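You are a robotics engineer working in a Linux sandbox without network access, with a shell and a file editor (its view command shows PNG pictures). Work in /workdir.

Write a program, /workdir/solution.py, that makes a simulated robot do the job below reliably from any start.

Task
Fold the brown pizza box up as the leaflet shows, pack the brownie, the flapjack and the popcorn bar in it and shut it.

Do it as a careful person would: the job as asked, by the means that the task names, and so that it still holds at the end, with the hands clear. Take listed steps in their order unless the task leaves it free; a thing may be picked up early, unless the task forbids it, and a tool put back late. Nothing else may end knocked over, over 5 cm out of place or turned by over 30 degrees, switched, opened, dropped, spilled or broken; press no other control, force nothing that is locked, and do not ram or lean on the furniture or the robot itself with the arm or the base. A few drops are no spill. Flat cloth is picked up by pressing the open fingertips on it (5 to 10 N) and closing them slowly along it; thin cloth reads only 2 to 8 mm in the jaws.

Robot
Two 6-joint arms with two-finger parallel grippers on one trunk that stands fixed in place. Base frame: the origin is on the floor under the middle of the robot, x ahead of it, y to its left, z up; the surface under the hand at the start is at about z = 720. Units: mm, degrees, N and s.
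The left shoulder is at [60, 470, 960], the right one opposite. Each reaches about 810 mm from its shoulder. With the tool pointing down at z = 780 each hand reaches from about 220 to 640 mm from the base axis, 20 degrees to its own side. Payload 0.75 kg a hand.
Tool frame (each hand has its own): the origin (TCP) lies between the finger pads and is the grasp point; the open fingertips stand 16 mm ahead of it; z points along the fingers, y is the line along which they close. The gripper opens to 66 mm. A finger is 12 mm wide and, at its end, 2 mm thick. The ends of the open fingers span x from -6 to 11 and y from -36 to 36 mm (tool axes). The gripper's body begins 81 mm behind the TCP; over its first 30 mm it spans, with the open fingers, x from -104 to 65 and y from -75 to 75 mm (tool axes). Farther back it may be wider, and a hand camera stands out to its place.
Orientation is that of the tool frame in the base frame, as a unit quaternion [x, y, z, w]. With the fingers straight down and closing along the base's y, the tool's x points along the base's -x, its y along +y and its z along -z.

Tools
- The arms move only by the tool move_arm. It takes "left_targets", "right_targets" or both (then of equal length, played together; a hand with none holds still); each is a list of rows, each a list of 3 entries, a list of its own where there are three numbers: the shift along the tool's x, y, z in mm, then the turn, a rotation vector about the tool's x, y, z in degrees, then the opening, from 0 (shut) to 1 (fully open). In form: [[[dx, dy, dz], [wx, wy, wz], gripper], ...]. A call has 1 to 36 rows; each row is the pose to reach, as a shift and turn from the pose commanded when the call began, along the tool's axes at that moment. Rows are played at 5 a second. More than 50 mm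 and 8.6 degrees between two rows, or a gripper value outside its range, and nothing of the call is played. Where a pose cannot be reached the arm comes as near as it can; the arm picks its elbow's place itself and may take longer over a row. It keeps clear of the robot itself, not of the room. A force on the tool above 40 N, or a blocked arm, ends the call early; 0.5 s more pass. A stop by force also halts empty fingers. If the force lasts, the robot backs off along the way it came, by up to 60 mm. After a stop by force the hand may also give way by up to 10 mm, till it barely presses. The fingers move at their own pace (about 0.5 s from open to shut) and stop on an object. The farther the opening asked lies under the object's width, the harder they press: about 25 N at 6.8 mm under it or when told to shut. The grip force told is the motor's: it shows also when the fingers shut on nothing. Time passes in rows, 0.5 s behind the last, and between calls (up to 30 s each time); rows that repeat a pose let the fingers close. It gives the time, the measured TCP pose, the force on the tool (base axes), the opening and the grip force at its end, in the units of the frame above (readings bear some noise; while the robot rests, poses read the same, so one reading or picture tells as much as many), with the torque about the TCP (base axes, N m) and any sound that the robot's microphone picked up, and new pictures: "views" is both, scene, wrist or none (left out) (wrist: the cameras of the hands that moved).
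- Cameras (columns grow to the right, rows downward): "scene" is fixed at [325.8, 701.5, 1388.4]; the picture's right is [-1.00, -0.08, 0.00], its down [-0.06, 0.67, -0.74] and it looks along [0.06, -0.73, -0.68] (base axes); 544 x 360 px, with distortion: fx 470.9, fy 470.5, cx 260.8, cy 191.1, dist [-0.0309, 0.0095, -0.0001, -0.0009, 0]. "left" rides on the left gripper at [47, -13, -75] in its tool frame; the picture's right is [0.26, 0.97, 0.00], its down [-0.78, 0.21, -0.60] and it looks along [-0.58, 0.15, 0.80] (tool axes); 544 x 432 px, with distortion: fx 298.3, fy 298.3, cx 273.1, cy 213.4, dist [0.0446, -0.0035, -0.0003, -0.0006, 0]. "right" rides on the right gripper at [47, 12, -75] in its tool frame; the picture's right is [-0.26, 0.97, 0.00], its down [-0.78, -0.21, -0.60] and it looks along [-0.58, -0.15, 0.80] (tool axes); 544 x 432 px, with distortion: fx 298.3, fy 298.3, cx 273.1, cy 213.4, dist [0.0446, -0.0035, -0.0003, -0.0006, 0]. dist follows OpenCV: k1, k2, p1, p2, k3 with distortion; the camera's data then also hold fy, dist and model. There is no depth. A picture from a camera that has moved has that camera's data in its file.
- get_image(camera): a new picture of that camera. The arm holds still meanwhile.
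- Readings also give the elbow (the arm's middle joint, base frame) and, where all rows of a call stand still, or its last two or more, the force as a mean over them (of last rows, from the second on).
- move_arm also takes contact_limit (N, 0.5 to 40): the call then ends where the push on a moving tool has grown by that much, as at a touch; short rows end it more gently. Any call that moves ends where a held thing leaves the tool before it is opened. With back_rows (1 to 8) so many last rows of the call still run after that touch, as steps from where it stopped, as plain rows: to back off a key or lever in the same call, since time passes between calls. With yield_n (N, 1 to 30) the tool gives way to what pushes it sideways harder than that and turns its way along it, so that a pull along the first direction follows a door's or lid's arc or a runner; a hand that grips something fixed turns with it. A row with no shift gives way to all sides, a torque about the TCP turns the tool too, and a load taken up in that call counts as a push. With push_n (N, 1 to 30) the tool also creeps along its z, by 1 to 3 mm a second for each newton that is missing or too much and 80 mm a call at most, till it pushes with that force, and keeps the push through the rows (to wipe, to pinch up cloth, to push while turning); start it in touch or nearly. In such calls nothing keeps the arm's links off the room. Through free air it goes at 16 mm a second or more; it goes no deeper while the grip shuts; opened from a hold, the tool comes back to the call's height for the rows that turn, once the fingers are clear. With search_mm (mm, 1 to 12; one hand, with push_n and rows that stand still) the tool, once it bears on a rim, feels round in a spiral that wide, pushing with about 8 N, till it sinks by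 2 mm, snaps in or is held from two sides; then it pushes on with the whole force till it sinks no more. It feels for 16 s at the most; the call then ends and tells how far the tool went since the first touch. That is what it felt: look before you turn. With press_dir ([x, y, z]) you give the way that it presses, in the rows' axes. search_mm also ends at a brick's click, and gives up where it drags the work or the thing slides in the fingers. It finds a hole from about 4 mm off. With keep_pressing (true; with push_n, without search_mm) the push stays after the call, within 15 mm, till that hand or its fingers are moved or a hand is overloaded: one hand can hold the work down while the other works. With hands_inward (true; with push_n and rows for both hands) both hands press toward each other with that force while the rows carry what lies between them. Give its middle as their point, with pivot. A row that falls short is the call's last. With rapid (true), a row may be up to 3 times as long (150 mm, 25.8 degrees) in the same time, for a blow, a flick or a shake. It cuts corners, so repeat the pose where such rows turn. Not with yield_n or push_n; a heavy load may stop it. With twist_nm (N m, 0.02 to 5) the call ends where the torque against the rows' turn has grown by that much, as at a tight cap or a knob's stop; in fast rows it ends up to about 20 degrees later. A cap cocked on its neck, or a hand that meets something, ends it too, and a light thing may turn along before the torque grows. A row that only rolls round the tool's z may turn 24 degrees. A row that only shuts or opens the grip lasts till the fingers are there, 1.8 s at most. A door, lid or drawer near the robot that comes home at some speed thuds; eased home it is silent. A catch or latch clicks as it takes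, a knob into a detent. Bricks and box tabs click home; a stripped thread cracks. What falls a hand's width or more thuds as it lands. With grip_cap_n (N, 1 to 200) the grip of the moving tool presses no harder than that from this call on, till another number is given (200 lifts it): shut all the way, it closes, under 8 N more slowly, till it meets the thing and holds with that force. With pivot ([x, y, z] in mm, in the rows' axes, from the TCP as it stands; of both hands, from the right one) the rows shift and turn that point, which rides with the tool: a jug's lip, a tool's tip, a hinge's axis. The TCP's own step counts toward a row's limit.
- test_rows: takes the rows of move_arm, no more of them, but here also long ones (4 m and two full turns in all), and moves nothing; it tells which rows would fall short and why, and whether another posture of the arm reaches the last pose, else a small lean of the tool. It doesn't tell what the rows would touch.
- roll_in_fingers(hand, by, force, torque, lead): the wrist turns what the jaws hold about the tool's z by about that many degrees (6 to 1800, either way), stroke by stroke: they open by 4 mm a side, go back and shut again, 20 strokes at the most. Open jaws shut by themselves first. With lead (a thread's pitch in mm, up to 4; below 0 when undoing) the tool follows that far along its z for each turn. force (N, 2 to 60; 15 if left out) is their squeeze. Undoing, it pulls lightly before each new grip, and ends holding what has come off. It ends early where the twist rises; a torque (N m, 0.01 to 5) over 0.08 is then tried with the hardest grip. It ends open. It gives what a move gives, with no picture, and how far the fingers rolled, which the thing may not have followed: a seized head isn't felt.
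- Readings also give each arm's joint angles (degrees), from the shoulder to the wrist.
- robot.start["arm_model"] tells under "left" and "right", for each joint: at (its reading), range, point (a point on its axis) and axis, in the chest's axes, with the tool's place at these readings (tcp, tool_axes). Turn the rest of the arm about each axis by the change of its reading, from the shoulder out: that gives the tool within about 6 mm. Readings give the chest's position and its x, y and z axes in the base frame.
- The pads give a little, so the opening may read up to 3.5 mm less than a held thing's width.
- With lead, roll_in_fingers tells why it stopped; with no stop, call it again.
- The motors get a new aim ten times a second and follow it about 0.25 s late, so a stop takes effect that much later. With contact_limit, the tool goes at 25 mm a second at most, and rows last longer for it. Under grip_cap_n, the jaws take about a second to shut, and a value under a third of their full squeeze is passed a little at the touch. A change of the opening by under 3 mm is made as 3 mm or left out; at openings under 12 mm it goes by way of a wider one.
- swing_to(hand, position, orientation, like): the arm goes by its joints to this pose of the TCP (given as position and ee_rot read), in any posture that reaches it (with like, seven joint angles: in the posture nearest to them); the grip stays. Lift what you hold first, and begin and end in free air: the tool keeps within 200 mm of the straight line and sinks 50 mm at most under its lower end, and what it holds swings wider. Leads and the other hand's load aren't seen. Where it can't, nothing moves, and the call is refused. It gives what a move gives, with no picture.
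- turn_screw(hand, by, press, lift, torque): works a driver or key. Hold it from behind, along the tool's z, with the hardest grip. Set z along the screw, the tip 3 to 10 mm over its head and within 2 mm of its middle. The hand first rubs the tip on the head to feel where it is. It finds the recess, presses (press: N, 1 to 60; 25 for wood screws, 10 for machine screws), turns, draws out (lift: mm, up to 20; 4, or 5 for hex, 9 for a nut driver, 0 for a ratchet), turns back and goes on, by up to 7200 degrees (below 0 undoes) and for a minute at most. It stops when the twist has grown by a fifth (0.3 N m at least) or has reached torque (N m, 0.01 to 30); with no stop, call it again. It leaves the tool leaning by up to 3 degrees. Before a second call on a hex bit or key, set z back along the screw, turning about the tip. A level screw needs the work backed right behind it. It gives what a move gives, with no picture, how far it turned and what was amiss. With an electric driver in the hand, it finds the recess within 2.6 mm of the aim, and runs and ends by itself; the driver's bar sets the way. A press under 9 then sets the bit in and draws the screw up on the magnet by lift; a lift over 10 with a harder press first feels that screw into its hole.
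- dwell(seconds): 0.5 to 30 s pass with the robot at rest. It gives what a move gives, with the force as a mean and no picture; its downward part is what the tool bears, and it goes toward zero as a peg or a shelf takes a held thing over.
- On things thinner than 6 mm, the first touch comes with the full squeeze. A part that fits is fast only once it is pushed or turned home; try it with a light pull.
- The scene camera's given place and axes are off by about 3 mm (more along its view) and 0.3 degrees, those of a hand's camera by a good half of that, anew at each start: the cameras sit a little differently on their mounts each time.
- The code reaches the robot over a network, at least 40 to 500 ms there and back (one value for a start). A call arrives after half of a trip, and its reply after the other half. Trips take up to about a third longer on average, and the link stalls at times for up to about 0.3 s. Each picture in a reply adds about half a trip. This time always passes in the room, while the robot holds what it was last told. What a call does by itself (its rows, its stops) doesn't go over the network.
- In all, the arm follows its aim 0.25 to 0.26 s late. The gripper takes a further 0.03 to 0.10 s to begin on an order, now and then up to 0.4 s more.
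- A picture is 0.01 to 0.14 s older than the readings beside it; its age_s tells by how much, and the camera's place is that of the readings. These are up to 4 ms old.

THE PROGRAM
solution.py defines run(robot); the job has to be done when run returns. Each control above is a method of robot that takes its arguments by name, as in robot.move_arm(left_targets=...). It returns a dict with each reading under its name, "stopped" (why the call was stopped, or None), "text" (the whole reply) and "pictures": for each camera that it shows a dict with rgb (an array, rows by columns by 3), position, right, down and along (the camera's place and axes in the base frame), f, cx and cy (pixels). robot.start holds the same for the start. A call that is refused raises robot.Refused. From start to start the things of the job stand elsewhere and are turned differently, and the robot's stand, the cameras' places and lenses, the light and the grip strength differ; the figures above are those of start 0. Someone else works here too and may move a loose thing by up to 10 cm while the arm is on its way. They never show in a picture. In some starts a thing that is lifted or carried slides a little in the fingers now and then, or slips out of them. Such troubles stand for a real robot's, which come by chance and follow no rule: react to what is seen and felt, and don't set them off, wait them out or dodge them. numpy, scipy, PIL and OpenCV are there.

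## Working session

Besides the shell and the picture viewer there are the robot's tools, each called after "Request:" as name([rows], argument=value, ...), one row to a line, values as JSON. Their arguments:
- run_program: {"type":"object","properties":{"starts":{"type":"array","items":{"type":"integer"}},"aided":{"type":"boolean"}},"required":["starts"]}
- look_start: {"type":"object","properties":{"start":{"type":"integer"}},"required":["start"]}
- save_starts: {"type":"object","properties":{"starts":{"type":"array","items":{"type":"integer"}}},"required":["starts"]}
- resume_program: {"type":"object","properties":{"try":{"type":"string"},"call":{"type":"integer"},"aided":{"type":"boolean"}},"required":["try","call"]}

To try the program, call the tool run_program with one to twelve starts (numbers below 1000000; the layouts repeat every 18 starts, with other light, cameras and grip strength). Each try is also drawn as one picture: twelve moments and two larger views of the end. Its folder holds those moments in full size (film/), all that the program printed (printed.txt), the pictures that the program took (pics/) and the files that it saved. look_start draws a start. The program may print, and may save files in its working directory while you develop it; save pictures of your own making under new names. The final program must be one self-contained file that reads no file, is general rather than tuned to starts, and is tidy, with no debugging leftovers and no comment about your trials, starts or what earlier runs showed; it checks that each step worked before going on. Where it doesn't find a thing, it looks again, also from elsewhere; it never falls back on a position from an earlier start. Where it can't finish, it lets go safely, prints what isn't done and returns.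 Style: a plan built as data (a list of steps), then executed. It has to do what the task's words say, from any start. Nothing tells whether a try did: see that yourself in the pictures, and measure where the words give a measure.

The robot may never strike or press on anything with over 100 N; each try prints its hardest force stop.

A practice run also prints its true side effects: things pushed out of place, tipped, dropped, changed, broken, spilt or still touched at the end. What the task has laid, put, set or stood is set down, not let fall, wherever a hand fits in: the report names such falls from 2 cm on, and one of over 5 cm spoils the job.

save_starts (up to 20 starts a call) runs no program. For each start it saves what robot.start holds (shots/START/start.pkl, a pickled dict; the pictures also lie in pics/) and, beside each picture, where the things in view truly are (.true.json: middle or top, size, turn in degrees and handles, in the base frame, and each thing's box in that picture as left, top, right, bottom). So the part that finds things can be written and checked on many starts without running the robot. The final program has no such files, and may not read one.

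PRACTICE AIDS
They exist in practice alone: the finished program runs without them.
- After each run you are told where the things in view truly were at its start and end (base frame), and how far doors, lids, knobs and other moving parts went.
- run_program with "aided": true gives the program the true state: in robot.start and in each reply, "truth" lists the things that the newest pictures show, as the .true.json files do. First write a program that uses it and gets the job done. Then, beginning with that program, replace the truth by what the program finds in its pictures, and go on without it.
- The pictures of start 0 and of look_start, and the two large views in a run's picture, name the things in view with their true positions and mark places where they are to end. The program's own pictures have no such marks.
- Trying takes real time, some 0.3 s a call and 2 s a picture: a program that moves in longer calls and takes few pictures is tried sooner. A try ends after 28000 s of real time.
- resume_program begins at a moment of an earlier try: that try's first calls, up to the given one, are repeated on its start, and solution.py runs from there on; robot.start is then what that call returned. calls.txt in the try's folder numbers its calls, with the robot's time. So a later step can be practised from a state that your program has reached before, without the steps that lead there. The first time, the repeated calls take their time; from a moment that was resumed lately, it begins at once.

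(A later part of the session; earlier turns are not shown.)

```bash
cd /workdir; cat src/p9_job.py
```

```text
# ------------------------------------------------------------------ the job

BEST_PLACE = vec(375, -50, 182)
LOOKOUTS = [{"left": vec(340, 230, 950), "right": vec(330, -150, 960)},
            {"right": vec(360, -260, 990), "left": vec(380, 140, 980)},
            {"left": vec(310, 340, 980), "right": vec(300, -40, 980)}]
FIRST_LOOKS = [("right", (0, 130, 0), 170, -60), ("right", (0, 40, 0), 130, 80), ("right", (-20, 120, 0), 90, 10),
               ("left", (0, -90, 0), 160, -90), ("left", (0, -110, 0), 110, -10), ("left", (0, -120, 0), 80, -140)]


class Job:
    """Carries out manoeuvres: chooses how, brings the box and the hands into place, and looks."""

    def __init__(self, robot):
        self.rig, self.room, self.release = Rig(robot), None, {}
        self.bars = self.rig.bars

    @property
    def box(self):
        return self.rig.tracker.box

    def obstacles(self, box, taking_bar=False):
        """The points that the whole arm keeps clear of, and those that the fingers may touch."""
        bars = [fill(bar.top, 12) for bar in self.bars.values()]
        return np.vstack([self.room.points] + bars * (not taking_bar)), np.vstack([box_points(box)] + bars * taking_bar)

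    def choose(self, manoeuvre, box, enough=1.0, least=0.0, other=()):
        """The first way with enough ease, else the easiest."""
        obstacles, best, least = self.obstacles(box, manoeuvre.away > 0), None, max(least, manoeuvre.least_ease)
        for number, (hand, how) in enumerate(manoeuvre.choices(box)):
            if manoeuvre.failed.count(number) > 1:
                continue
            poses, hold = manoeuvre.poses(box, *how), None
            ease = self.room.ease(self.rig.arms[hand], poses, *obstacles, other, least)
            holder = manoeuvre.holder(other_hand(hand))
            if ease > least and holder:
                swept = np.vstack([arm_points(hand, pose) for pose in some(poses)])
                hold = self.choose(holder, box, enough, least, swept)
                ease = min(ease, hold.ease) if hold else least
            if ease > least:
                best, least = Way(number, ease, hand, how, hold), ease
                if ease >= enough:
                    break
        return best

    def leeway(self, manoeuvre, places):
        """For each place of the box, the most degrees that a way of doing it leaves to the joints' limits."""
        box, best = self.box, {}
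        turns = np.array([turn(Z, yaw - box.yaw) for yaw in places[:, 2]])
        solid, card = self.obstacles(box, manoeuvre.away > 0)
        origins = np.c_[places[:, :2], np.full(len(places), TABLE_Z)]
        for hand, how in manoeuvre.choices(box):
            poses = manoeuvre.poses(box, *how)
            away, poses = poses[:manoeuvre.away], some(poses[manoeuvre.away:])
            if (not away or self.room.ease(self.rig.arms[hand], away, solid, card) > 0.5) and all(
                    clearance(hand, pose, card, fingers=False) > 4 for pose in poses):
                leeway = self.rig.arms[hand].leeway(
                    [Pose(origins + turns @ (pose.pos - box.origin), turns @ pose.rot, 0) for pose in poses])
                best[hand] = np.maximum(leeway, best.get(hand, 0))
        for hand, holder in ((hand, manoeuvre.holder(other_hand(hand))) for hand in best):
            if holder:
                best[hand] = np.minimum(best[hand], self.leeway(holder, places))
        return np.max([np.zeros(len(places)), *best.values()], 0)

    def places_for(self, manoeuvre, sides):
        """Places of the box at which the manoeuvre may be possible, the most promising first."""
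        box, weights = self.box, (1.3, 1, 3)
        yaws = range(152, 213, 6) if sides else [box.yaw]
        places = np.array(list(product(np.arange(self.room.least_x, 500, 12), range(-270, 51, 20), yaws)))
        leeway = np.minimum(self.leeway(manoeuvre, places),
                            self.leeway(Clamp(HANDS, sides) if sides else Drag([]), places))
        gaps = self.room.gaps(box, places)
        costs = (np.linalg.norm((places - BEST_PLACE) * weights, axis=1) + 12 * np.maximum(12 - leeway, 0)
                 + 0.2 * np.linalg.norm((places - box.state[:3]) * weights, axis=1) + 6 * np.maximum(25 - gaps, 0))
        costs[(leeway < 4) | (gaps < 10)] = np.inf
        while costs.min() < np.inf:
            best = costs.argmin()
            yield places[best]
            costs += np.maximum(45 - np.linalg.norm((places - places[best]) * weights, axis=1), 0)
            costs[best] = np.inf

    def mover_to(self, place, sides):
        """The manoeuvre that slides the box there past other things, or None."""
        box = self.box
        least_gap = min(self.room.gaps(box, [box.state[:3]])[0] - 3, 8)
        for bow in ((0, 0, 0), (0, -25, 0), (-25, 0, 0), (-35, -50, 0)):
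            stops = [(box.state[:3] + place) / 2 + bow, place]
            mover = Carry(sides, stops) if sides else Drag(stops)
            if (self.room.gaps(box, [stage.state[:3] for stage in slide(box, stops)]).min() > least_gap
                    and self.choose(mover, box)):
                return mover
        return None

    def make_room(self, manoeuvre):
        """Slides the box to a good place at which the manoeuvre can be done."""
        sides, best, ease = [side for side in ("far side", "near side") if self.box[side] > 60], None, 0.6
        for place in islice(self.places_for(manoeuvre, sides), 60):
            mover = self.mover_to(place, sides)
            way = mover and self.choose(manoeuvre, slide(self.box, [place])[-1], 0.9, ease)
            if way:
                best, ease = mover, way.ease
                if ease >= 0.9:
                    break
        if best:
            self.attempt(best)
        return bool(best)

    def astray(self):
        """Whether the box has crept too near the table's edge or other things."""
        return self.box.origin[0] < self.room.least_x - 10 or self.room.gaps(self.box, [self.box.state[:3]])[0] < 7

    def travel(self, hand, goal):
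        """Takes a hand through free air, parking the other if that is in the way."""
        if self.rig.arms[hand].pose.rows_to(goal, 0.1) == 1:
            return
        other = self.rig.arms[other_hand(hand)]
        fixed = np.vstack(self.obstacles(self.box))
        points = np.vstack([fixed, arm_points(other.hand, other.pose)])
        clear = clearance(hand, goal, arm_points(other.hand, other.pose)) > 12
        way = route(self.rig.arms[hand], goal, points) if clear else None
        if way is None:
            aside = route(other, parked(other.hand), np.vstack([fixed, arm_points(hand, self.rig.arms[hand].pose)]))
            way = route(self.rig.arms[hand], goal, np.vstack([fixed, arm_points(other.hand, parked(other.hand))]))
            if not (aside and way):
                raise Trouble(f"the {hand} hand finds no free way")
            self.rig.move({other.hand: aside}, free=True)
        self.rig.move({hand: way}, free=True, grip_cap_n=200)

    def visit(self, look):
        """The view that this look gives, in a list; none if the hand cannot get there."""
        way = self.choose(look, self.box)
        with suppress(Trouble):
            if way:
                self.travel(look.hand, look.poses(self.box, *way.how)[0])
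                return self.rig.views(look.hand)
        return []

    def survey(self):
        """Finds the blank and what stands around it, from one lookout or the next."""
        views = self.rig.views(*CAMERAS)
        for lookout in LOOKOUTS:
            with suppress(Trouble):
                self.rig.tracker.forget()
                self.bars.clear()
                for hand, place in lookout.items():
                    self.rig.swing(hand, place, hand_rot(90, 15))
                return self.explore(self.rig.views("right", "left", "scene") + views)
        raise Trouble("the blank, the leaflet and the bars are not all to be seen")

    def explore(self, views):
        """Looks at the blank from several sides, which also tells how far the arms' readings are off."""
        if not self.rig.tracker.locate(views[:1], {}, 10, blank_candidates(views[0])):
            raise Trouble("the blank is not to be seen")
        self.furnish(views)
        for hand, point, height, toward in FIRST_LOOKS:
            seen = self.visit(Look.along(hand, self.box.to_base(point), height, toward))
            if seen:
                self.look(["scene"] * (height > 150), {}, 0.1, seen)
        if not self.furnish(views + self.visit(Look.along("left", self.bars["flapjack"].origin, 150, -20))):
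            raise Trouble("the leaflet or the tray is not to be seen")

    def furnish(self, views):
        """Puts the leaflet and the tray with its bars into the room; tells whether they showed clearly."""
        views = [self.rig.tracker.prepare(view) for view in views]
        leaflet, leaflet_score = LEAFLET.find(views, vec(self.box.origin[0] + 310, self.box.origin[1], -90), 300, 30)[0]
        tray, tray_score = TRAY.find(views, vec(440, 220, 0), 300, 180)[0]
        self.room = Room([fill(placed(PAGE, leaflet), 15), fill(placed(TRAY_RIM * (1, 1, -0.4), tray), 12)], self.box)
        for name, shift in ON_TRAY.items():
            self.bars[name] = Bar(vec(*placed(shift, tray)[:2], tray[2]), BAR_COLOURS[name],
                                  [view for view in views if view.name == "left"])
        return min(leaflet_score, tray_score) > 0.45

    def look(self, cameras, ranges, slid=36, earlier=()):
        """Finds the box anew. Where that fails, it looks from elsewhere and searches farther."""
        rig = self.rig
        if rig.tracker.locate([*earlier, *rig.views(*cameras)], ranges, slid):
            return
        rig.move({hand: [raised(hand, arm.pose, 150)] for hand, arm in rig.arms.items()}, pace=20, free=True)
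        for hand, toward in (("left", -70), ("right", 60), ("left", -10), ("right", 0)):
            seen = self.visit(Look.along(hand, self.box.origin, 210, toward))
            if seen and rig.tracker.locate(seen + rig.views(other_hand(hand), "scene"), ranges, 125):
                return
        raise Trouble("the box is not to be found")

    def find_bar(self, name, sure=0.65):
        """Finds a bar near where it was, else farther off and from other sides."""
        bar, uncovered = self.bars[name], self.rig.tracker.prepare
        looks = (Look.along("left", bar.origin, 200, toward) for toward in (-20, -100, 60, -160))
        if not (bar.locate(uncovered(*self.rig.views("left")), 30, sure)
                or any(bar.locate(uncovered(view), 170) for look in looks for view in self.visit(look))):
            raise Trouble(f"the {name} is not to be found")

    def attempt(self, manoeuvre):
        way = self.choose(manoeuvre, self.box)
        if manoeuvre.wants_room and (way is None or self.astray()) and self.make_room(manoeuvre):
            return
        if way is None:
            raise Trouble("there is no room for it")
        other = other_hand(way.hand)
        holder, poses = manoeuvre.holder(other), manoeuvre.poses(self.box, *way.how)
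        stations = {other: holder.poses(self.box, *way.hold.how)[0]} if way.hold else {}
        stations[way.hand] = poses[0]
        idle = arm_points(other, self.rig.arms[other].pose)
        if not way.hold and min(clearance(way.hand, pose, idle) for pose in poses) < 40:
            self.travel(other, parked(other))
        for station in stations.items():
            self.travel(*station)
        manoeuvre.aim(self, list(stations))
        aimed = manoeuvre.poses(self.box, *way.how)[1]
        if np.linalg.norm(aimed.pos - poses[1].pos) > 10 or aimed.rot[:, 0] @ poses[1].rot[:, 0] < cos(8):
            return
        for station in stations.items():
            self.travel(*station)
        angles, failed = self.box.state[3:], manoeuvre.failed
        manoeuvre.failed += (way.number,)
        if way.hold:
            holder.perform(self, other, way.hold.how)
        manoeuvre.perform(self, way.hand, way.how)
        if max(self.box.state[3:] - angles) > 5:
            manoeuvre.failed = failed

    def finish(self, hand, way, ranges, second_look=None):
        """Withdraws both hands and sees where the box is and where, within these ranges, its hinges are."""
        self.rig.move({hand: way}, pace=14, free=True)
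        release, self.release = self.release, {}
        if release:
            self.rig.move(release, pace=20, free=True)
        views = self.rig.views(hand, *release) + (self.visit(second_look) if second_look else [])
        self.look(["scene"], ranges, earlier=views)

    def let_go(self):
        """Stops pressing, frees what the jaws hold and lifts both hands clear."""
        self.release = {}
        for hand, arm in sorted(self.rig.arms.items(), key=lambda item: item[1].pose.push.any()):
            for _ in range(3):
                with suppress(Trouble):
                    width = self.rig.measured(hand).opening
                    loose = arm.pose.but(opening=min(width + 10 * (width > 1), FULL_OPEN), push=(0, 0, 0))
                    up = raised(hand, loose, 130)
                    self.rig.move({hand: [loose] * 3 + [up, up.but(opening=FULL_OPEN)]},
                                  pace=12, checked=False, grip_cap_n=200)
                    self.rig.swing(hand, *arm.command)
                    break

    def carry_out(self, manoeuvres):
        """Attempts the first of the manoeuvres that is not done, until the last one is."""
        while not manoeuvres[-1].done(self):
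            manoeuvre = next(manoeuvre for manoeuvre in manoeuvres if not manoeuvre.done(self))
            if manoeuvre.tries == 0:
                raise Trouble("every try has failed")
            manoeuvre.tries -= 1
            try:
                self.attempt(manoeuvre)
            except Trouble:
                manoeuvre.recover(self)


def build_plan():
    """The steps in their order: what each is to achieve, and the manoeuvres that lead there."""
    return [
        ("fold the far side up", [Crease(["far side"], 12), Side("far side", 85.5, 151)]),
        ("fold the near side up", [Crease(["near side"], 12), Side("near side", 85.5, 149)]),
        ("fold the far back ear in", [Ear("far back ear", 86, 169)]),
        ("fold the near back ear in", [Ear("near back ear", 86, 169)]),
        ("fold the far front ear in", [Ear("far front ear", 81, 159)]),
        ("fold the near front ear in", [Ear("near front ear", 81, 160)]),
        ("fold the front up, over and down", [Crease(["top", "inner"], 10), Lock()]),
        ("fold the far wing in", [Crease(["far wing"], 89)]),
        ("fold the near wing in", [Crease(["near wing"], 89)]),
        ("fold the flap in", [Crease(["flap"], 96)]),
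        ("fold the back wall up", [Prise(), Lid(26, [(14, 10), (84, 12)])]),
        ("pack the brownie", [Nudge("brownie"), Pack("brownie", 56)]),
        ("pack the flapjack", [Nudge("flapjack"), Pack("flapjack", 7)]),
        ("pack the popcorn bar", [Nudge("popcorn bar"), Pack("popcorn bar", -41)]),
        ("shut the lid", [Lid(174, [(14, 10), (86, 14), (88, 60), (90, 90)])]),
    ]


def run(robot):
    job, plan = Job(robot), build_plan()
    try:
        job.survey()
        while plan:
            job.carry_out(plan[0][1])
            plan.pop(0)
        print("The box is folded, packed and shut.")
    except Trouble as trouble:
        job.let_go()
        print(f"Stopped because {trouble}. Not done: {'; '.join(goal for goal, _ in plan)}.")
```

```bash
cd /workdir; sed -n 330,375p src/p7_fold.py; cat src/p4_track.py
```

```text
            rig.move({hand: [way[-1].but(push=rig.arms[hand].pose.push - lack * Z)]}, hold=rows)


class Ear(Sweep):
    """Shut fingers sweep an ear round until it nearly touches its side."""

    def holder(self, hand):
        return Clamp([hand], [self.side])

    def choices(self, box):
        hand = "left" if self.signs[1] < 0 else "right"
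        for lean, off, closing in product((8, 20, 30), (0, 40, -40), (90, -90, 0, 180)):
            yield hand, (hand_rot(OWN_SIDE[hand] + off + closing, lean, OWN_SIDE[hand] + off),)

    def poses(self, box, rot):
        section = (block((-11, 13), (-12, 12), [-6]) - TIP) @ rot.T
        poses = []
        for angle in np.linspace(box[self.name] - 16, self.bend, 14):
            stage = box.folded({self.name: angle, self.side: min(box[self.side], Clamp.LEANING)})
            rim, face = (stage.on_panel(self.name, *self.signs * (134, EAR_V + 30), above) for above in (0, 1))
            inward = face - rim
            tip = rim + 22 * rot[:, 2]
            tip -= inward * (max((section @ inward).max(), 4) + (tip - rim) @ inward + CARD / 2)
            poses.append(Pose.at(box, tip, rot, 0, inward * 1.5 * bool(poses)))
        return [poses[0].but(60 * Z, opening=FULL_OPEN)] + poses

    def overbend(self, rig, hand, way, start):
        rig.move({hand: way}, pace=8, hold=25 if start > 65 else 5)


class Lock(Manoeuvre):
    """One finger lifts the front and pushes the inner wall over and down, the other backs the front
    wall. They then take the double wall low down and close with a lift, so that the tabs pass over
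    the floor and drop into their slots."""
    latched, HINGES = False, ("front", "top", "inner")
    ARC = [(10, 32, 12), (45, 68, 14), (62, 70, 12), (76, 70, 12), (83, 84, 12), (87, 96, 22), (89, 96, 48)]
    TUCK = [(89, 96, 58, -7), (90, 80, 84, -2), (90, 68, 104, 3), (90, 68, 112, 5), (90, 90, 90, -7)]

    def holder(self, hand):
        return Pin(hand, [(u, 45) for u in (0, 35, -35)])

    def done(self, job):
        return self.latched or (self.tries < 7 and sum(job.box[name] for name in self.HINGES) > 263)

    def ranges(self, box):
        return {name: (89, 90) if self.latched else (0, 98) for name in self.HINGES}
# ------------------------------------------- tracking the box and the arms

PLATFORM_BLOCK = block((-200, 181), (-560, 560), (800, 833))


def fingertip_strokes(opening):
    """The outline of both fingertips as the hand's own camera sees it."""
    upper, lower = vec(8.0, opening / 2 + 0.2, 16.9), vec(-1.6, opening / 2 + 0.2, 16.3)
    lines = [(upper, lower - upper)]
    for k in range(3):
        for start, way in ((lower, vec(-0.37, 0.105, -1) * 9), (upper + 2.6 * Y, vec(0.2, 0.44, -1) * 9)):
            lines.append((start + k * way, way))
    points = np.array([start + np.linspace(0.15, 0.85, 9)[:, None] * way for start, way in lines])
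    return np.stack([np.vstack([points, points * (1, -1, 1)])] * 2, 1)


def pixel_rates(view, points, normals):
    """Pixels along each normal for each mm that its point moves."""
    return np.stack([((view.project(points + d) - view.project(points)) * normals).sum(1) for d in np.eye(3)], 1)


def measure_mount(view):
    """The hand camera's place in the tool frame, corrected by where the fingertips show."""
    given, view.axes = view.mount
    points, shift = fingertip_strokes(view.opening[view.name]), np.zeros(3)
    slopes, view.slopes = view.slopes, [slope / 6 for slope in view.slopes]
    for reach in (9, 7, 5, 3, 2, 1.5):
        view.eye = given + shift
        normals, ways, weights = view.offsets(view.project(points), np.zeros(len(points), bool),
                                              np.full(len(points), reach))
        rates, step = -pixel_rates(view, points.mean((1, 2)), normals), np.zeros(3)
        for _ in range(4):
            trust = weights / (1 + ((ways - rates @ step) / (0.5 * reach)) ** 2)
            step = np.linalg.solve((rates.T * trust) @ rates + np.eye(3) / 9, rates.T @ (trust * ways) - shift / 9)
        shift += step
    view.slopes = slopes
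    return given + shift, view.axes


def arm_shapes(hand, q, opening):
    """Convex pieces of a whole arm in the base frame, the two fingers first."""
    pos, rot, points, axes = chain(hand, q)
    shapes = [pos + shape @ rot.T for shape in hand_shapes(opening)]
    for a, b in ((points[1], points[2]), (points[2], points[3])):
        along = unit(b - a)
        frame = np.array([along, axes[1], np.cross(along, axes[1])])
        shapes.append(a + block((-35, np.linalg.norm(b - a) + 20), (-45, 45), (-35, 35)) @ frame)
    return shapes


def joint_error_spread(hand):
    """The readings of the joints are off by some degrees, yet the fingertips by a few mm only."""
    q = inverse(hand, vec(380, 0.3 * SHOULDER[hand][1], 800), np.diag([-1.0, 1, -1]))
    rates = np.radians(jacobian(hand, q)[:3]) / 7.0
    return np.linalg.inv(np.diag(vec(1.2, 1.2, 2, 3, 3, 4) ** -2) + rates.T @ rates)


class Tracker:
    """Estimates the box's state together with the errors of the arms' and cameras' readings."""
    BOX = slice(0, Box.SIZE)
    PART = {name: slice(Box.SIZE + 6 * k, Box.SIZE + 6 * k + 6) for k, name in enumerate(CAMERAS)}
    PLAY, FAIR, GOOD = vec(1.0, 1.0, 1.0, 0.3, 0.3, 0.3), 0.5, 0.7
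    WOBBLE = np.array([1.0 if panel.name in ("back", "lid", "top", "inner") else 3.5 for panel in PANELS[1:]])

    def __init__(self, mounts):
        self.mounts = mounts
        self.forget()

    def forget(self):
        self.spread = block_diag(np.eye(Box.SIZE) * 0.01, *map(joint_error_spread, HANDS),
                                 np.diag(vec(3, 3, 4, 0.3, 0.3, 0.3) ** 2))
        self.state = np.zeros(len(self.spread))

    @property
    def box(self):
        return Box(self.state[self.BOX])

    def expect(self, box, doubt):
        """Takes the box to be about in this state; a doubt of zero keeps what is known."""
        self.state[self.BOX] = box.state
        for i in np.flatnonzero(doubt):
            self.spread[i, i] += doubt[i] ** 2

    def true_joints(self, hand, q, state=None):
        return q + np.radians((self.state if state is None else state)[self.PART[hand]])

    def aim(self, view, state, play):
        """Puts the view's camera in its true place; gives a point and its twist per unit of each error."""
        per_degree = np.diag([1, 1, 1, *[np.radians(1)] * 3])
        if view.name in HANDS:
            q = self.true_joints(view.name, view.joints[view.name], state)
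            pos, rot = forward(view.name, q)
            pos, rot = pos + play[:3], spin(np.radians(play[3:])) @ rot
            view.eye, view.axes = pos + rot @ self.mounts[view.name][0], rot @ self.mounts[view.name][1]
            return pos, np.hstack([np.radians(jacobian(view.name, q)), per_degree])
        looseness = vec(2, 2, 2, 0, 0, 0)
        error = state[self.PART["scene"]] + looseness * play
        view.eye, view.axes = view.mount[0] + error[:3], spin(np.radians(error[3:])) @ view.mount[1]
        return view.eye, np.hstack([per_degree, np.diag(looseness)])

    def prepare(self, view, screens=()):
        self.aim(view, self.state, np.zeros(6))
        shapes = [PLATFORM_BLOCK, *screens]
        for hand in HANDS:
            pieces = arm_shapes(hand, self.true_joints(hand, view.joints[hand]), view.opening[hand])
            shapes += pieces[:2] if hand == view.name else pieces
        view.cover(shapes)
        return view

    @staticmethod
    def strokes_in(view, box, panels=None):
        """The strokes that the view shows: their numbers, middles and pixels, and which are dark lines."""
        rims, dark = STROKES.seen_from(box, view.eye)
        chosen = np.arange(len(dark)) if panels is None else np.flatnonzero(panels[STROKES.panel])
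        points = STROKES.place(box, rims, chosen)
        pixels, middles = view.project(points), points[:, 0].mean(1)
        shown = view.sample(view.clear, pixels[:, 0, ::4]).all(1) & ((middles - view.eye) @ view.axes[:, 2] > 30)
        shown &= np.linalg.norm(pixels[:, 0, -1] - pixels[:, 0, 0], axis=1) > 2.5
        shown[shown] = ~box.hides(view.eye, middles[shown])
        return chosen[shown], middles[shown], pixels[shown], dark[chosen[shown]]

    @staticmethod
    def box_rates(box, chosen, middles, rates):
        """Pixels that each stroke moves for each unit of the box's state."""
        columns = [rates[:, 0], rates[:, 1], np.cross(middles - box.origin, rates)[:, 2] * np.radians(1)]
        for i, panel in enumerate(PANELS[1:], 1):
            moment = np.cross(middles - box.corners(panel.name)[0], rates) @ box.rots[i] @ panel.axis
            columns.append(moment * np.radians(1) * CARRIES[i, STROKES.panel[chosen]])
        return np.stack(columns, 1)

    def refine(self, views, rounds=9, panels=None, unknown_place=False):
        """Draws the model onto the pictures' lines, searching ever nearer as the doubt shrinks."""
        known = len(self.state)
        prior = np.r_[self.state, np.zeros(6 * len(views))]
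        window = np.diag(np.r_[np.zeros(known), np.tile(self.PLAY ** 2, len(views))])
        window[:known, :known] = self.spread
        firmness = np.linalg.inv(window + np.diag(np.arange(len(prior)) < 3) * 1e4 * unknown_place)
        state = prior.copy()
        for _ in range(rounds):
            box, parts = Box(state[self.BOX]), []
            for k, view in enumerate(views):
                own = np.arange(known + 6 * k, known + 6 * k + 6)
                centre, twists = self.aim(view, state, state[own])
                chosen, middles, pixels, dark = self.strokes_in(view, box, panels)
                if len(chosen) == 0:
                    continue
                rates = pixel_rates(view, middles, stroke_normals(pixels))
                jac = np.zeros((len(chosen), len(state)))
                jac[:, self.BOX] = self.box_rates(box, chosen, middles, rates)
                jac[:, np.r_[self.PART[view.name], own]] = -np.hstack([rates, np.cross(middles - centre, rates)]) @ twists
                noise = np.hypot(0.7, 0.5 * np.linalg.norm(rates, axis=1))
                reach = np.minimum(np.sqrt(((jac @ window) * jac).sum(1) + noise ** 2), 14)
                parts.append((jac, noise, reach, *view.offsets(pixels, dark, reach)[1:]))
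            if not parts:
                return
            jac, noise, reach, ways, weights = map(np.concatenate, zip(*parts))
            step = np.zeros(len(state))
            for narrow in (1.5, 1.0, 0.7, 0.5, 0.4):
                width = np.maximum(narrow * reach, 1.7 * noise)
                trust = 0.4 * weights / noise ** 2 / (1 + ((ways - jac @ step) / width) ** 2) ** 2
                spread = np.linalg.inv(firmness + (jac.T * (trust * 1.7 * noise / width)) @ jac)
                step = spread @ (jac.T @ (trust * 1.7 * noise / width * ways) + firmness @ (prior - state))
            state += step
            window = 0.4 * window + 0.6 * spread
        self.state, self.spread = state[:known], spread[:known, :known]
        for view, play in zip(views, state[known:].reshape(-1, 6)):
            self.aim(view, self.state, play)

    def support(self, views, panels=None):
        """For each panel: how many of its strokes lie on lines in the hands' views, and how many should show."""
        box, sums = self.box, np.zeros((2, len(PANELS)))
        for view in views:
            chosen, _, pixels, dark = self.strokes_in(view, box, panels)
            if len(chosen) and view.name in HANDS:
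                np.add.at(sums.T, STROKES.panel[chosen], np.c_[view.peaks(pixels, dark), np.ones(len(chosen))])
        return sums

    def likely_places(self, views, panels, slid):
        """The places within `slid` mm at which these panels' strokes meet the most lines."""
        box, step = self.box, 1.8 + slid / 35
        places, scores = places_around(box.state[:3], slid, 0.3 * slid, step, step / 2.2), 0
        for view in views:
            rims = STROKES.place(box, STROKES.seen_from(box, view.eye)[0], panels[STROKES.panel])[:, 0, ::8]
            rims = rims[~box.hides(view.eye, rims.mean(1))][::1 if view.name in HANDS else 2]
            scores += place_scores(partial(view.evidence, slack=step), box.to_box(rims), places)
        return [Box(np.r_[place, box.state[3:]]) for place in best_apart(places, scores, (1, 1, 2), 2.2 * step, 3)]

    def scan(self, views, ranges):
        """Sets the first of these hinges, and the others together, to where their panels meet the most lines."""
        box, moved = self.box, CARRIES[[INDEX[name] for name in ranges]].any(0)
        low, high = np.array(list(ranges.values()), float).T
        lever = 190 if moved[INDEX["lid"]] else 80 if moved[INDEX["front"]] else 50
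        slack = 1.5 if len(ranges) == 1 else 2.5 + lever / 40
        shares = [np.linspace(0, 1, int(np.radians(span.sum()) * lever / slack) + 1) for span in np.split(high - low, [1])]
        boxes = [box.folded(dict(zip(ranges, low + (high - low) * np.r_[first, [others] * (len(ranges) - 1)])))
                 for first, others in product(*shares)]
        ends = np.array([STROKES.place(box, STROKES.points[:, None, ::8], moved[STROKES.panel])[:, 0] for box in boxes])
        scores = np.zeros(len(boxes))
        for view in views:
            hidden = box.hides(view.eye, ends.mean(2).reshape(-1, 3), ~moved).reshape(len(boxes), -1)
            scores += (view.evidence(ends, slack + 0.5) * ~hidden).sum(1) * (1 if view.name in HANDS else 0.5)
        self.state[self.BOX] = boxes[scores.argmax()].state

    def fit(self, views, box, ranges, slid):
        """Draws the box onto the views from this state; gives the support of each panel."""
        loose = np.array([panel.name in ranges for panel in PANELS])
        wobble = (abs(box.state[3:]) > 2) * self.WOBBLE * (1 if slid > 5 else 0.2)
        self.expect(box, np.r_[min(slid, 2.5) * vec(1, 1, 0.4), wobble])
        if ranges:
            errors, known = self.state[Box.SIZE:].copy(), self.spread
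            self.refine(views, 3, ~CARRIES[loose].any(0), slid > 5)
            for names in [ranges] * (len(ranges) > 1) + [[name] for name in ranges]:
                self.scan(views, {name: ranges[name] for name in names})
            self.state[Box.SIZE:], self.spread = errors, known
            self.expect(self.box, np.r_[0, 0, 3 * loose])
        self.refine(views, 9 if slid < 1 else 6, unknown_place=slid > 5)
        return self.support(views)

    def mend(self, views, found, shown):
        """Looks for the standing panels that have been pushed out of their places."""
        for i in np.flatnonzero((found < 0.45 * shown) & (shown > 4) & (self.box.rots[:, 2, 2] < 0.9)):
            name, state, spread = PANELS[i].name, self.state.copy(), self.spread.copy()
            if self.WOBBLE[i - 1] > 1:
                self.scan(views, {name: (self.box[name] - 45, self.box[name] + 25)})
                self.expect(self.box, 3 * (np.arange(Box.SIZE) == 2 + i))
                self.refine(views, 3, CARRIES[i])
                now, count = self.support(views, CARRIES[i]).sum(1)
                if now < 0.6 * count or now < found[CARRIES[i]].sum() + 2.5:
                    self.state, self.spread = state, spread

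    def locate(self, views, ranges, slid, guesses=()):
        """Finds the box within `slid` mm and its hinges within their ranges; tells whether it did."""
        fixed = ~CARRIES[[INDEX[name] for name in ranges]].any(0)
        before = best = self.state, self.spread, np.zeros((2, 1))
        for box in guesses or (self.likely_places(views, fixed, slid) if slid > 5 else [self.box]):
            self.state, self.spread = before[0].copy(), before[1].copy()
            support = self.fit(views, box, ranges, slid)
            if (support - best[2]).sum(1) @ (1, -self.FAIR) > 0 and support[0].sum() > 6:
                best = self.state, self.spread, support
                if support.sum(1) @ (1, -self.GOOD) > 2:
                    break
        self.state, self.spread, support = best
        if best is not before and slid > 5:
            self.mend(views, *support)
        return best is not before


def places_around(middle, reach, swing, step, turn_step):
    """A grid of places (x, y, yaw)."""
    shifts, turns = (np.arange(-(most // by), most // by + 1) * by for most, by in ((reach, step), (swing, turn_step)))
    places = block(shifts, shifts, turns)
    return middle + places[np.hypot(places[:, 0], places[:, 1]) <= reach]


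def place_scores(measure, points, places):
    """The sum of a measure over a thing's points, with the thing in each place on the table."""
    scores = np.zeros(len(places))
    for yaw in np.unique(places[:, 2]):
        which = places[:, 2] == yaw
        origins = places[which] * (1, 1, 0) + TABLE_Z * Z
        scores[which] = measure(origins.reshape(-1, *[1] * (points.ndim - 1), 3) + points @ turn(Z, yaw).T).sum(1)
    return scores


def best_apart(places, scores, weights, apart, count):
    picked, scores = [], scores.copy()
    for _ in range(count):
        picked.append(places[scores.argmax()])
        scores[np.linalg.norm((places - picked[-1]) * weights, axis=1) < apart] = -np.inf
    return picked


def blank_candidates(view):
    """The flat blank in its likeliest places, from its creases and edges in a plan of the table."""
    scale, half = 2.5, 200
    centre = view.eye + view.axes[:, 2] * (TABLE_Z + CARD - view.eye[2]) / view.axes[2, 2]
    grid = np.dstack([*np.meshgrid(*[np.arange(-half, half) * scale] * 2), np.zeros((2 * half, 2 * half))])
    light = cv2.GaussianBlur(np.log(view.rgb.astype(np.float32).mean(2) + 8), (0, 0), 1.0)
    light[view.clear == 0] = np.nan
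    corner = vec(-145, -205)
    patterns = np.zeros((2, 2, 230, 116), np.float32)
    for points, outward, crease in zip(STROKES.points, STROKES.outward, STROKES.crease):
        slit = abs(abs(points[0, 0]) - SIDE_U) < 3
        if abs(outward).max() > 0.99:
            ends = np.round((points[[0, -1], :2] - corner) / scale).astype(int)
            cv2.line(patterns[int(abs(outward[1]) > 0.5), int(crease or slit)], *ends.tolist(), 1)
    found = []
    for yaw in range(0, 180, 3):
        plan = view.sample(np.pad(light, ((0, 1), (0, 1))), view.project(centre + grid @ turn(Z, yaw).T))
        plan[plan < 1] = np.nan
        scores = [0, 0]
        for axis in (0, 1):
            smooth = cv2.GaussianBlur(plan, (0, 0), sigmaX=(0.8, 2.5)[axis], sigmaY=(2.5, 0.8)[axis])
            slope = np.gradient(smooth, axis=1 - axis)
            lines = (0.5 * np.minimum(abs(slope) / 0.015, 1), np.clip(np.gradient(slope, axis=1 - axis) / 0.01, 0, 1))
            for line, pattern in zip(lines, patterns[axis]):
                line = np.nan_to_num(line - np.nanmean(line)).astype(np.float32)
                pattern = cv2.GaussianBlur(pattern, (0, 0), 1.2) - cv2.GaussianBlur(pattern, (0, 0), 5)
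                for flip in (0, 1):
                    scores[flip] += cv2.matchTemplate(np.rot90(line, 2 * flip).copy(), pattern, cv2.TM_CCORR)
        for flip, score in enumerate(scores):
            _, best, _, at = cv2.minMaxLoc(score)
            place = centre + turn(Z, yaw + 180 * flip)[:, :2] @ ((np.array(at) - half + flip) * scale - corner)
            found.append((best, vec(*place[:2], yaw + 180 * flip)))
    scores, places = map(np.array, zip(*found))
    return [Box(np.r_[place, np.zeros(Box.SIZE - 3)]) for place in best_apart(places, scores, (1, 1, 3), 25, 3)]
```

```bash
cd /workdir; cat src/p5_rig.py src/p6_plan.py; cat dev/mk.py
```

```text
# ---------------------------------------------------------- moving the arms

JOINT_FRICTION = np.radians([0.22, 0.65, 0.45, 0.15, 0.15, 0.35])
JOINT_STIFFNESS = vec(85, 360, 290, 85, 50, 10.4) * 1000
FRICTION_TORQUE = vec(0.6, 2.0, 2.8, 0, 0, 0) * 1000
MOST_ROWS, MOST_READ_FORCE = 36, 30.0


class Trouble(Exception):
    """A move or a step did not go as planned."""


class Pose:
    """A true pose of a tool, the opening of its jaws and the force that it is to exert."""

    def __init__(self, pos, rot, opening, push=(0, 0, 0)):
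        self.pos, self.rot, self.opening, self.push = pos, rot, opening, np.asarray(push, float)

    @staticmethod
    def at(box, tip, rot, opening, push=(0, 0, 0)):
        """The pose with the point between the fingertips at `tip`; all is given in the box frame."""
        return Pose(box.to_base(tip - rot @ TIP), box.axes @ rot, opening, box.axes @ push)

    def but(self, shift=(0, 0, 0), opening=None, push=None):
        return Pose(self.pos + shift, self.rot, self.opening if opening is None else opening,
                    self.push if push is None else push)

    def toward(self, other, share):
        return Pose(self.pos + share * (other.pos - self.pos), self.rot @ spin(share * rotvec(self.rot.T @ other.rot)),
                    self.opening + share * (other.opening - self.opening), self.push + share * (other.push - self.push))

    def rows_to(self, other, pace):
        angle = np.degrees(np.linalg.norm(rotvec(self.rot.T @ other.rot)))
        return int(max(np.linalg.norm(other.pos - self.pos) / pace, angle / min(2 + pace / 4, 6.5),
                       np.linalg.norm(other.push - self.push) / 5)) + 1


class Arm:
    """Turns true poses into commands, allowing for reading errors, friction and the joints' softness."""

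    def __init__(self, hand, tracker, reply):
        self.hand, self.tracker, self.most_force = hand, tracker, MOST_READ_FORCE
        self.droop = np.radians([0, 1.0, 0, 0, 0.2, 0])
        self.restart(reply, FULL_OPEN)

    def measured(self, reply):
        true = self.tracker.true_joints(self.hand, read_joints(reply, self.hand))
        return Pose(*forward(self.hand, true), reply[self.hand + "_grip_width"])

    def restart(self, reply, opening):
        self.joints, self.sense = read_joints(reply, self.hand), np.zeros(6)
        self.command = forward(self.hand, self.joints)
        self.pose = self.measured(reply).but(opening=opening)

    def stopped(self, reply):
        if "force" in str(reply["stopped"]):
            self.most_force = max(self.most_force - 2, 22)
        self.restart(reply, self.pose.opening)

    def readings_for(self, pose):
        return inverse(self.hand, pose.pos, pose.rot) - self.tracker.true_joints(self.hand, 0)

    def reaches(self, pose):
        return within_limits(self.readings_for(pose))

    def leeway(self, poses):
        """Degrees to the nearest limit of a joint along these poses."""
        pos, rot = np.array([pose.pos for pose in poses]), np.array([pose.rot for pose in poses])
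        q = inverse(self.hand, pos.reshape(-1, 3), rot.reshape(-1, 3, 3)).reshape(*pos.shape[:-1], 6)
        q = np.unwrap(q - self.tracker.true_joints(self.hand, 0), axis=0)
        return np.degrees(np.minimum(q - JOINT_LOW, JOINT_HIGH - q).min((0, -1)))

    def swing(self, start, goal):
        """The way to the goal along which all joints turn evenly."""
        a, b = (inverse(self.hand, pose.pos, pose.rot) for pose in (start, goal))
        shares = np.linspace(0, 1, int(np.degrees(abs(b - a).max()) / 12) + 2)[1:]
        return [Pose(*forward(self.hand, a + share * (b - a)), goal.opening) for share in shares]

    def rows(self, poses):
        start, axes = self.command
        rows = []
        for self.pose in poses:
            joints = self.readings_for(self.pose)
            self.sense = np.clip(self.sense + (joints - self.joints) / np.radians(0.15), -1, 1)
            self.joints = joints
            levers, push = jacobian(self.hand, joints, TIP)[:3].T, self.pose.push
            drag = np.linalg.pinv(levers) @ (self.sense * FRICTION_TORQUE)
            while np.linalg.norm(push + drag) > self.most_force and np.linalg.norm(push) > 10:
                push = 0.95 * push
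            give = levers @ push / JOINT_STIFFNESS
            pos, rot = self.command = forward(self.hand, joints - self.droop + self.sense * JOINT_FRICTION + give)
            rows.append([((pos - start) @ axes).tolist(), np.degrees(rotvec(axes.T @ rot)).tolist(),
                         float(np.clip(self.pose.opening / FULL_OPEN, 0, 1))])
        return rows

    def learn(self, reply):
        """Called at rest in free air: what the joints still lack is asked for from now on."""
        self.droop += 0.8 * (read_joints(reply, self.hand) - self.joints)


class Rig:
    """Both arms and the cameras."""

    def __init__(self, robot):
        self.robot, self.reply, self.clicks, self.bars = robot, robot.start, 0, {}
        self.tracker = Tracker({hand: measure_mount(View(hand, robot.start)) for hand in HANDS})
        self.arms = {hand: Arm(hand, self.tracker, robot.start) for hand in HANDS}

    def measured(self, hand):
        return self.arms[hand].measured(self.reply)

    def move(self, paths, pace=30.0, hold=0, free=False, carrying=False, checked=True, **options):
        """Plays a list of poses for each hand; the k-th poses of both are reached together."""
        poses = {hand: [self.arms[hand].pose] for hand in paths}
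        for k in range(max(map(len, paths.values()))):
            legs = {hand: (poses[hand][-1], path[min(k, len(path) - 1)]) for hand, path in paths.items()}
            count = max(a.rows_to(b, pace) for a, b in legs.values())
            for hand, (a, b) in legs.items():
                poses[hand] += [a.toward(b, (i + 1) / count) for i in range(count)]
        poses = {hand: path[1:] + path[-1:] * hold for hand, path in poses.items()}
        for hand, path in poses.items():
            if checked and not all(map(self.arms[hand].reaches, path)):
                raise Trouble(f"the {hand} arm does not reach")
        while any(poses.values()):
            targets = {hand + "_targets": self.arms[hand].rows(path[:MOST_ROWS]) for hand, path in poses.items()}
            try:
                self.reply = self.robot.move_arm(**targets, **options)
            except self.robot.Refused as refusal:
                self.reply = {**self.reply, "stopped": str(refusal), "text": ""}
            self.clicks += self.reply["text"].count("click")
            stop = self.reply["stopped"] or ""
            if stop or "short" in self.reply["text"]:
                for hand in paths:
                    self.arms[hand].stopped(self.reply)
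                if carrying or "left the tool" not in stop:
                    raise Trouble(f"a move was cut short ({stop})")
            row = re.search(r"row (\d+)", stop)
            poses = {hand: path[int(row[1]) if row else MOST_ROWS:] for hand, path in poses.items()}
        if free:
            for hand in paths:
                if not self.arms[hand].pose.push.any():
                    self.arms[hand].learn(self.reply)

    def swing(self, hand, pos, rot):
        """Rows count from the last command, so this gives the arm one that is known exactly."""
        try:
            self.reply = self.robot.swing_to(hand=hand, position=pos.tolist(),
                                             orientation=Rotation.from_matrix(rot).as_quat().tolist())
        except self.robot.Refused as refusal:
            raise Trouble(f"the {hand} arm cannot swing there") from refusal
        self.arms[hand].restart(self.reply, FULL_OPEN)
        self.arms[hand].command = pos, rot

    def views(self, *cameras, screens=()):
        """These cameras' pictures, from the last reply if it has them."""
        replies = [self.reply if name in self.reply.get("pictures", {}) else self.robot.get_image(camera=name)
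                   for name in cameras]
        screens = [*screens, *(np.vstack([bar.top, bar.top - BAR * Z]) for bar in self.bars.values())]
        return [self.tracker.prepare(View(name, {**self.reply, **reply}), screens)
                for name, reply in zip(cameras, replies)]


# ------------------------------------------------- keeping clear of things

def fill(corners, step):
    """Points spread over a flat convex polygon and along its rim."""
    rim = np.vstack([np.linspace(a, b, int(np.linalg.norm(b - a) / step) + 1, endpoint=False)
                     for a, b in zip(corners, np.roll(corners, -1, 0))])
    middle = rim.mean(0)
    rings = int(np.linalg.norm(rim - middle, axis=1).min() / (1.5 * step))
    return np.vstack([rim] + [middle + (k + 0.5) / (rings + 0.5) * (rim[::2] - middle) for k in range(rings)])


def wires(shape, step=20.0):
    """Points along the lines that join a shape's corners."""
    return np.vstack([np.linspace(a, b, int(np.linalg.norm(b - a) / step) + 2)
                      for i, a in enumerate(shape) for b in shape[:i] if np.isclose(a, b).sum() == 2] + [shape])


PANEL_POINTS = [fill(panel.corners, 15) for panel in PANELS]
BODY_BLOCKS = np.array([(shape.min(0), shape.max(0)) for shape in hand_shapes(0)[2:]])
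BODY_POINTS = np.unique(np.vstack([wires(shape) for shape in hand_shapes(0)[2:]]), axis=0)
FINGER_FACES = np.unique(ConvexHull(finger_shape(1, 0)).equations.round(4), axis=0)
PLATFORM = fill(np.array([(x, y, 833) for x, y in ((130, -560), (186, -560), (186, 560), (130, 560))]), 18)


def box_points(box):
    return np.vstack([points @ rot.T + shift for points, rot, shift in zip(PANEL_POINTS, box.rots, box.shifts)])


def arm_points(hand, pose):
    _, _, joints, axes = chain(hand, inverse(hand, pose.pos, pose.rot))
    around = 40 * np.array([axes[1], np.cross(axes[1], axes[3])])
    forearm = np.linspace(joints[2], joints[3], 8)[:, None] + np.vstack([around, -around])
    local = np.vstack([BODY_POINTS, *hand_shapes(pose.opening)[:2]])
    return np.vstack([pose.pos + local @ pose.rot.T, *forearm])


def clearance(hand, pose, points, fingers=True):
    """The distance, up to 60 mm, between the points and the arm in this pose."""
    local = (points - pose.pos) @ pose.rot
    local = local[(abs(local - (-23, 0, -100)) < (150, 136, 176)).all(1)]
    outside = np.maximum(np.maximum(BODY_BLOCKS[:, :1] - local, local - BODY_BLOCKS[:, 1:]), 0)
    gap = np.sqrt((outside ** 2).sum(2).min(initial=3600))
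    if fingers:
        local[:, 1] = abs(local[:, 1]) - pose.opening / 2
        gap = (local @ FINGER_FACES[:, :3].T + FINGER_FACES[:, 3]).max(1).min(initial=gap)
    elbow, wrist = chain(hand, inverse(hand, pose.pos, pose.rot))[2][2:4]
    high = points[points[:, 2] > wrist[2] - 100] - wrist
    along = np.clip(high @ (elbow - wrist) / FOREARM ** 2, 0, 1)
    return (np.linalg.norm(high - along[:, None] * (elbow - wrist), axis=1) - 45).min(initial=gap)


def some(poses):
    return poses[:2] + poses[:1:-max(len(poses) // 7, 1)][::-1]


class Room:
    """What stands around the box: points to keep the arms from, and the table that it takes up."""

    def __init__(self, surfaces, blank):
        """The table is trusted only a little beyond where the blank lay on it."""
        self.points, self.last_y = np.vstack([PLATFORM, *surfaces]), box_points(blank)[:, 1].min() - 10
        self.least_x = np.clip(335, blank.origin[0] - 90, blank.origin[0] - 20)
        fence = np.linspace((0, self.last_y - 110, 0), (900, self.last_y - 110, 0), 90)
        self.taken = cKDTree(np.vstack([fence, *surfaces])[:, :2])

    def gaps(self, box, places):
        """How far the box would lie from other things in each of these places."""
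        outline = np.vstack([box.corners(panel.name) for panel in PANELS])
        outline = fill(box.to_box(outline[ConvexHull(outline[:, :2]).vertices]), 20)
        points = np.array([(outline @ turn(Z, yaw).T)[:, :2] + (x, y) for x, y, yaw in places])
        return self.taken.query(points, distance_upper_bound=30)[0].min(1)

    def ease(self, arm, poses, solid, card, other=(), least=-np.inf):
        """How freely the arm takes these poses; from 1 on it has all the room that it should have."""
        ease = arm.leeway(poses) / 6
        for pose in some(poses):
            if ease <= least:
                break
            ease = min(ease, clearance(arm.hand, pose, solid) / 10, (pose.pos[1] - self.last_y) / 10,
                       clearance(arm.hand, pose, card, fingers=False) / 6,
                       ((BODY_POINTS @ pose.rot[2]).min() + pose.pos[2] - TABLE_Z) / 10,
                       clearance(arm.hand, pose, other) / 30 if len(other) else ease)
        return ease


def raised(hand, pose, height):
    """The pose lifted to at least this height, and drawn in if that takes it beyond reach."""
    pose = pose.but(Z * max(TABLE_Z + height - pose.pos[2], 0), push=(0, 0, 0))
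    while inverse(hand, pose.pos, pose.rot)[2] < JOINT_LOW[2] + np.radians(5):
        pose = pose.but(5 * unit(SHOULDER[hand] - pose.pos) * (1, 1, 0))
    return pose


def route(arm, goal, points):
    """A way through free air to the goal, or None."""
    ends = np.array([arm.pose.pos, goal.pos])
    needed = np.array([clearance(arm.hand, pose, points) for pose in (arm.pose, goal)]) - 4
    for height in (0, 120, 180, 250, 330):
        start, end = raised(arm.hand, arm.pose, height), raised(arm.hand, goal, height)
        for stops in ([start, end], [start, parked(arm.hand), end]):
            way = [start] + [pose for a, b in zip(stops, stops[1:]) for pose in arm.swing(a, b)] + [goal]
            poses = (a.toward(b, share) for a, b in zip([arm.pose] + way, way)
                     for share in np.linspace(0, 1, a.rows_to(b, 25) + 1)[1:])
            if all(arm.reaches(pose) and clearance(arm.hand, pose, points)
                   > min(25, *(needed + 0.2 * np.maximum(np.linalg.norm(ends - pose.pos, axis=1) - 60, 0)))
                   for pose in poses):
                return way
    return None


def hand_rot(closing, lean=0.0, toward=0.0):
    """Fingers down and closing along one bearing, the hand then leaning toward another."""
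    y = vec(cos(closing), sin(closing), 0)
    return turn(vec(-sin(toward), cos(toward), 0), lean) @ np.column_stack([np.cross(Z, y), y, -Z])


def parked(hand):
    if hand == "left":
        return Pose(vec(310, 300, 960), hand_rot(15), FULL_OPEN)
    return Pose(vec(330, -480, 1000), hand_rot(165), FULL_OPEN)


# mk.py aided FROM TO [RUN CALL]  : builds solution.py
import sys,glob,pickle,os
A=sys.argv[1:]; src=''.join(open(f).read() for f in sorted(glob.glob('/workdir/src/p*.py'))); res=None; extra=''
if len(A)>3:
    exec(open('/workdir/tmp/base.py').read()); L=[l for l in loadall(rundir(A[3])+'/states.pkl') if l['call']<=int(A[4])][-1]; res=pickle.dumps(L); print('resume at call',L['call'],L['tag'])
    extra='def measure_mount(v): pass\n'
src+=f'\nRESUME={res!r}\nSTEPS=({A[1]},{A[2]})\n'+extra+''.join(open(f'/workdir/dev/{n}.py').read() for n in('hook',A[0],'tail'))
src+='\n'+os.environ.get('X','')+'\n'
open('/workdir/solution.py','w').write(src); compile(src,'s','exec')
```

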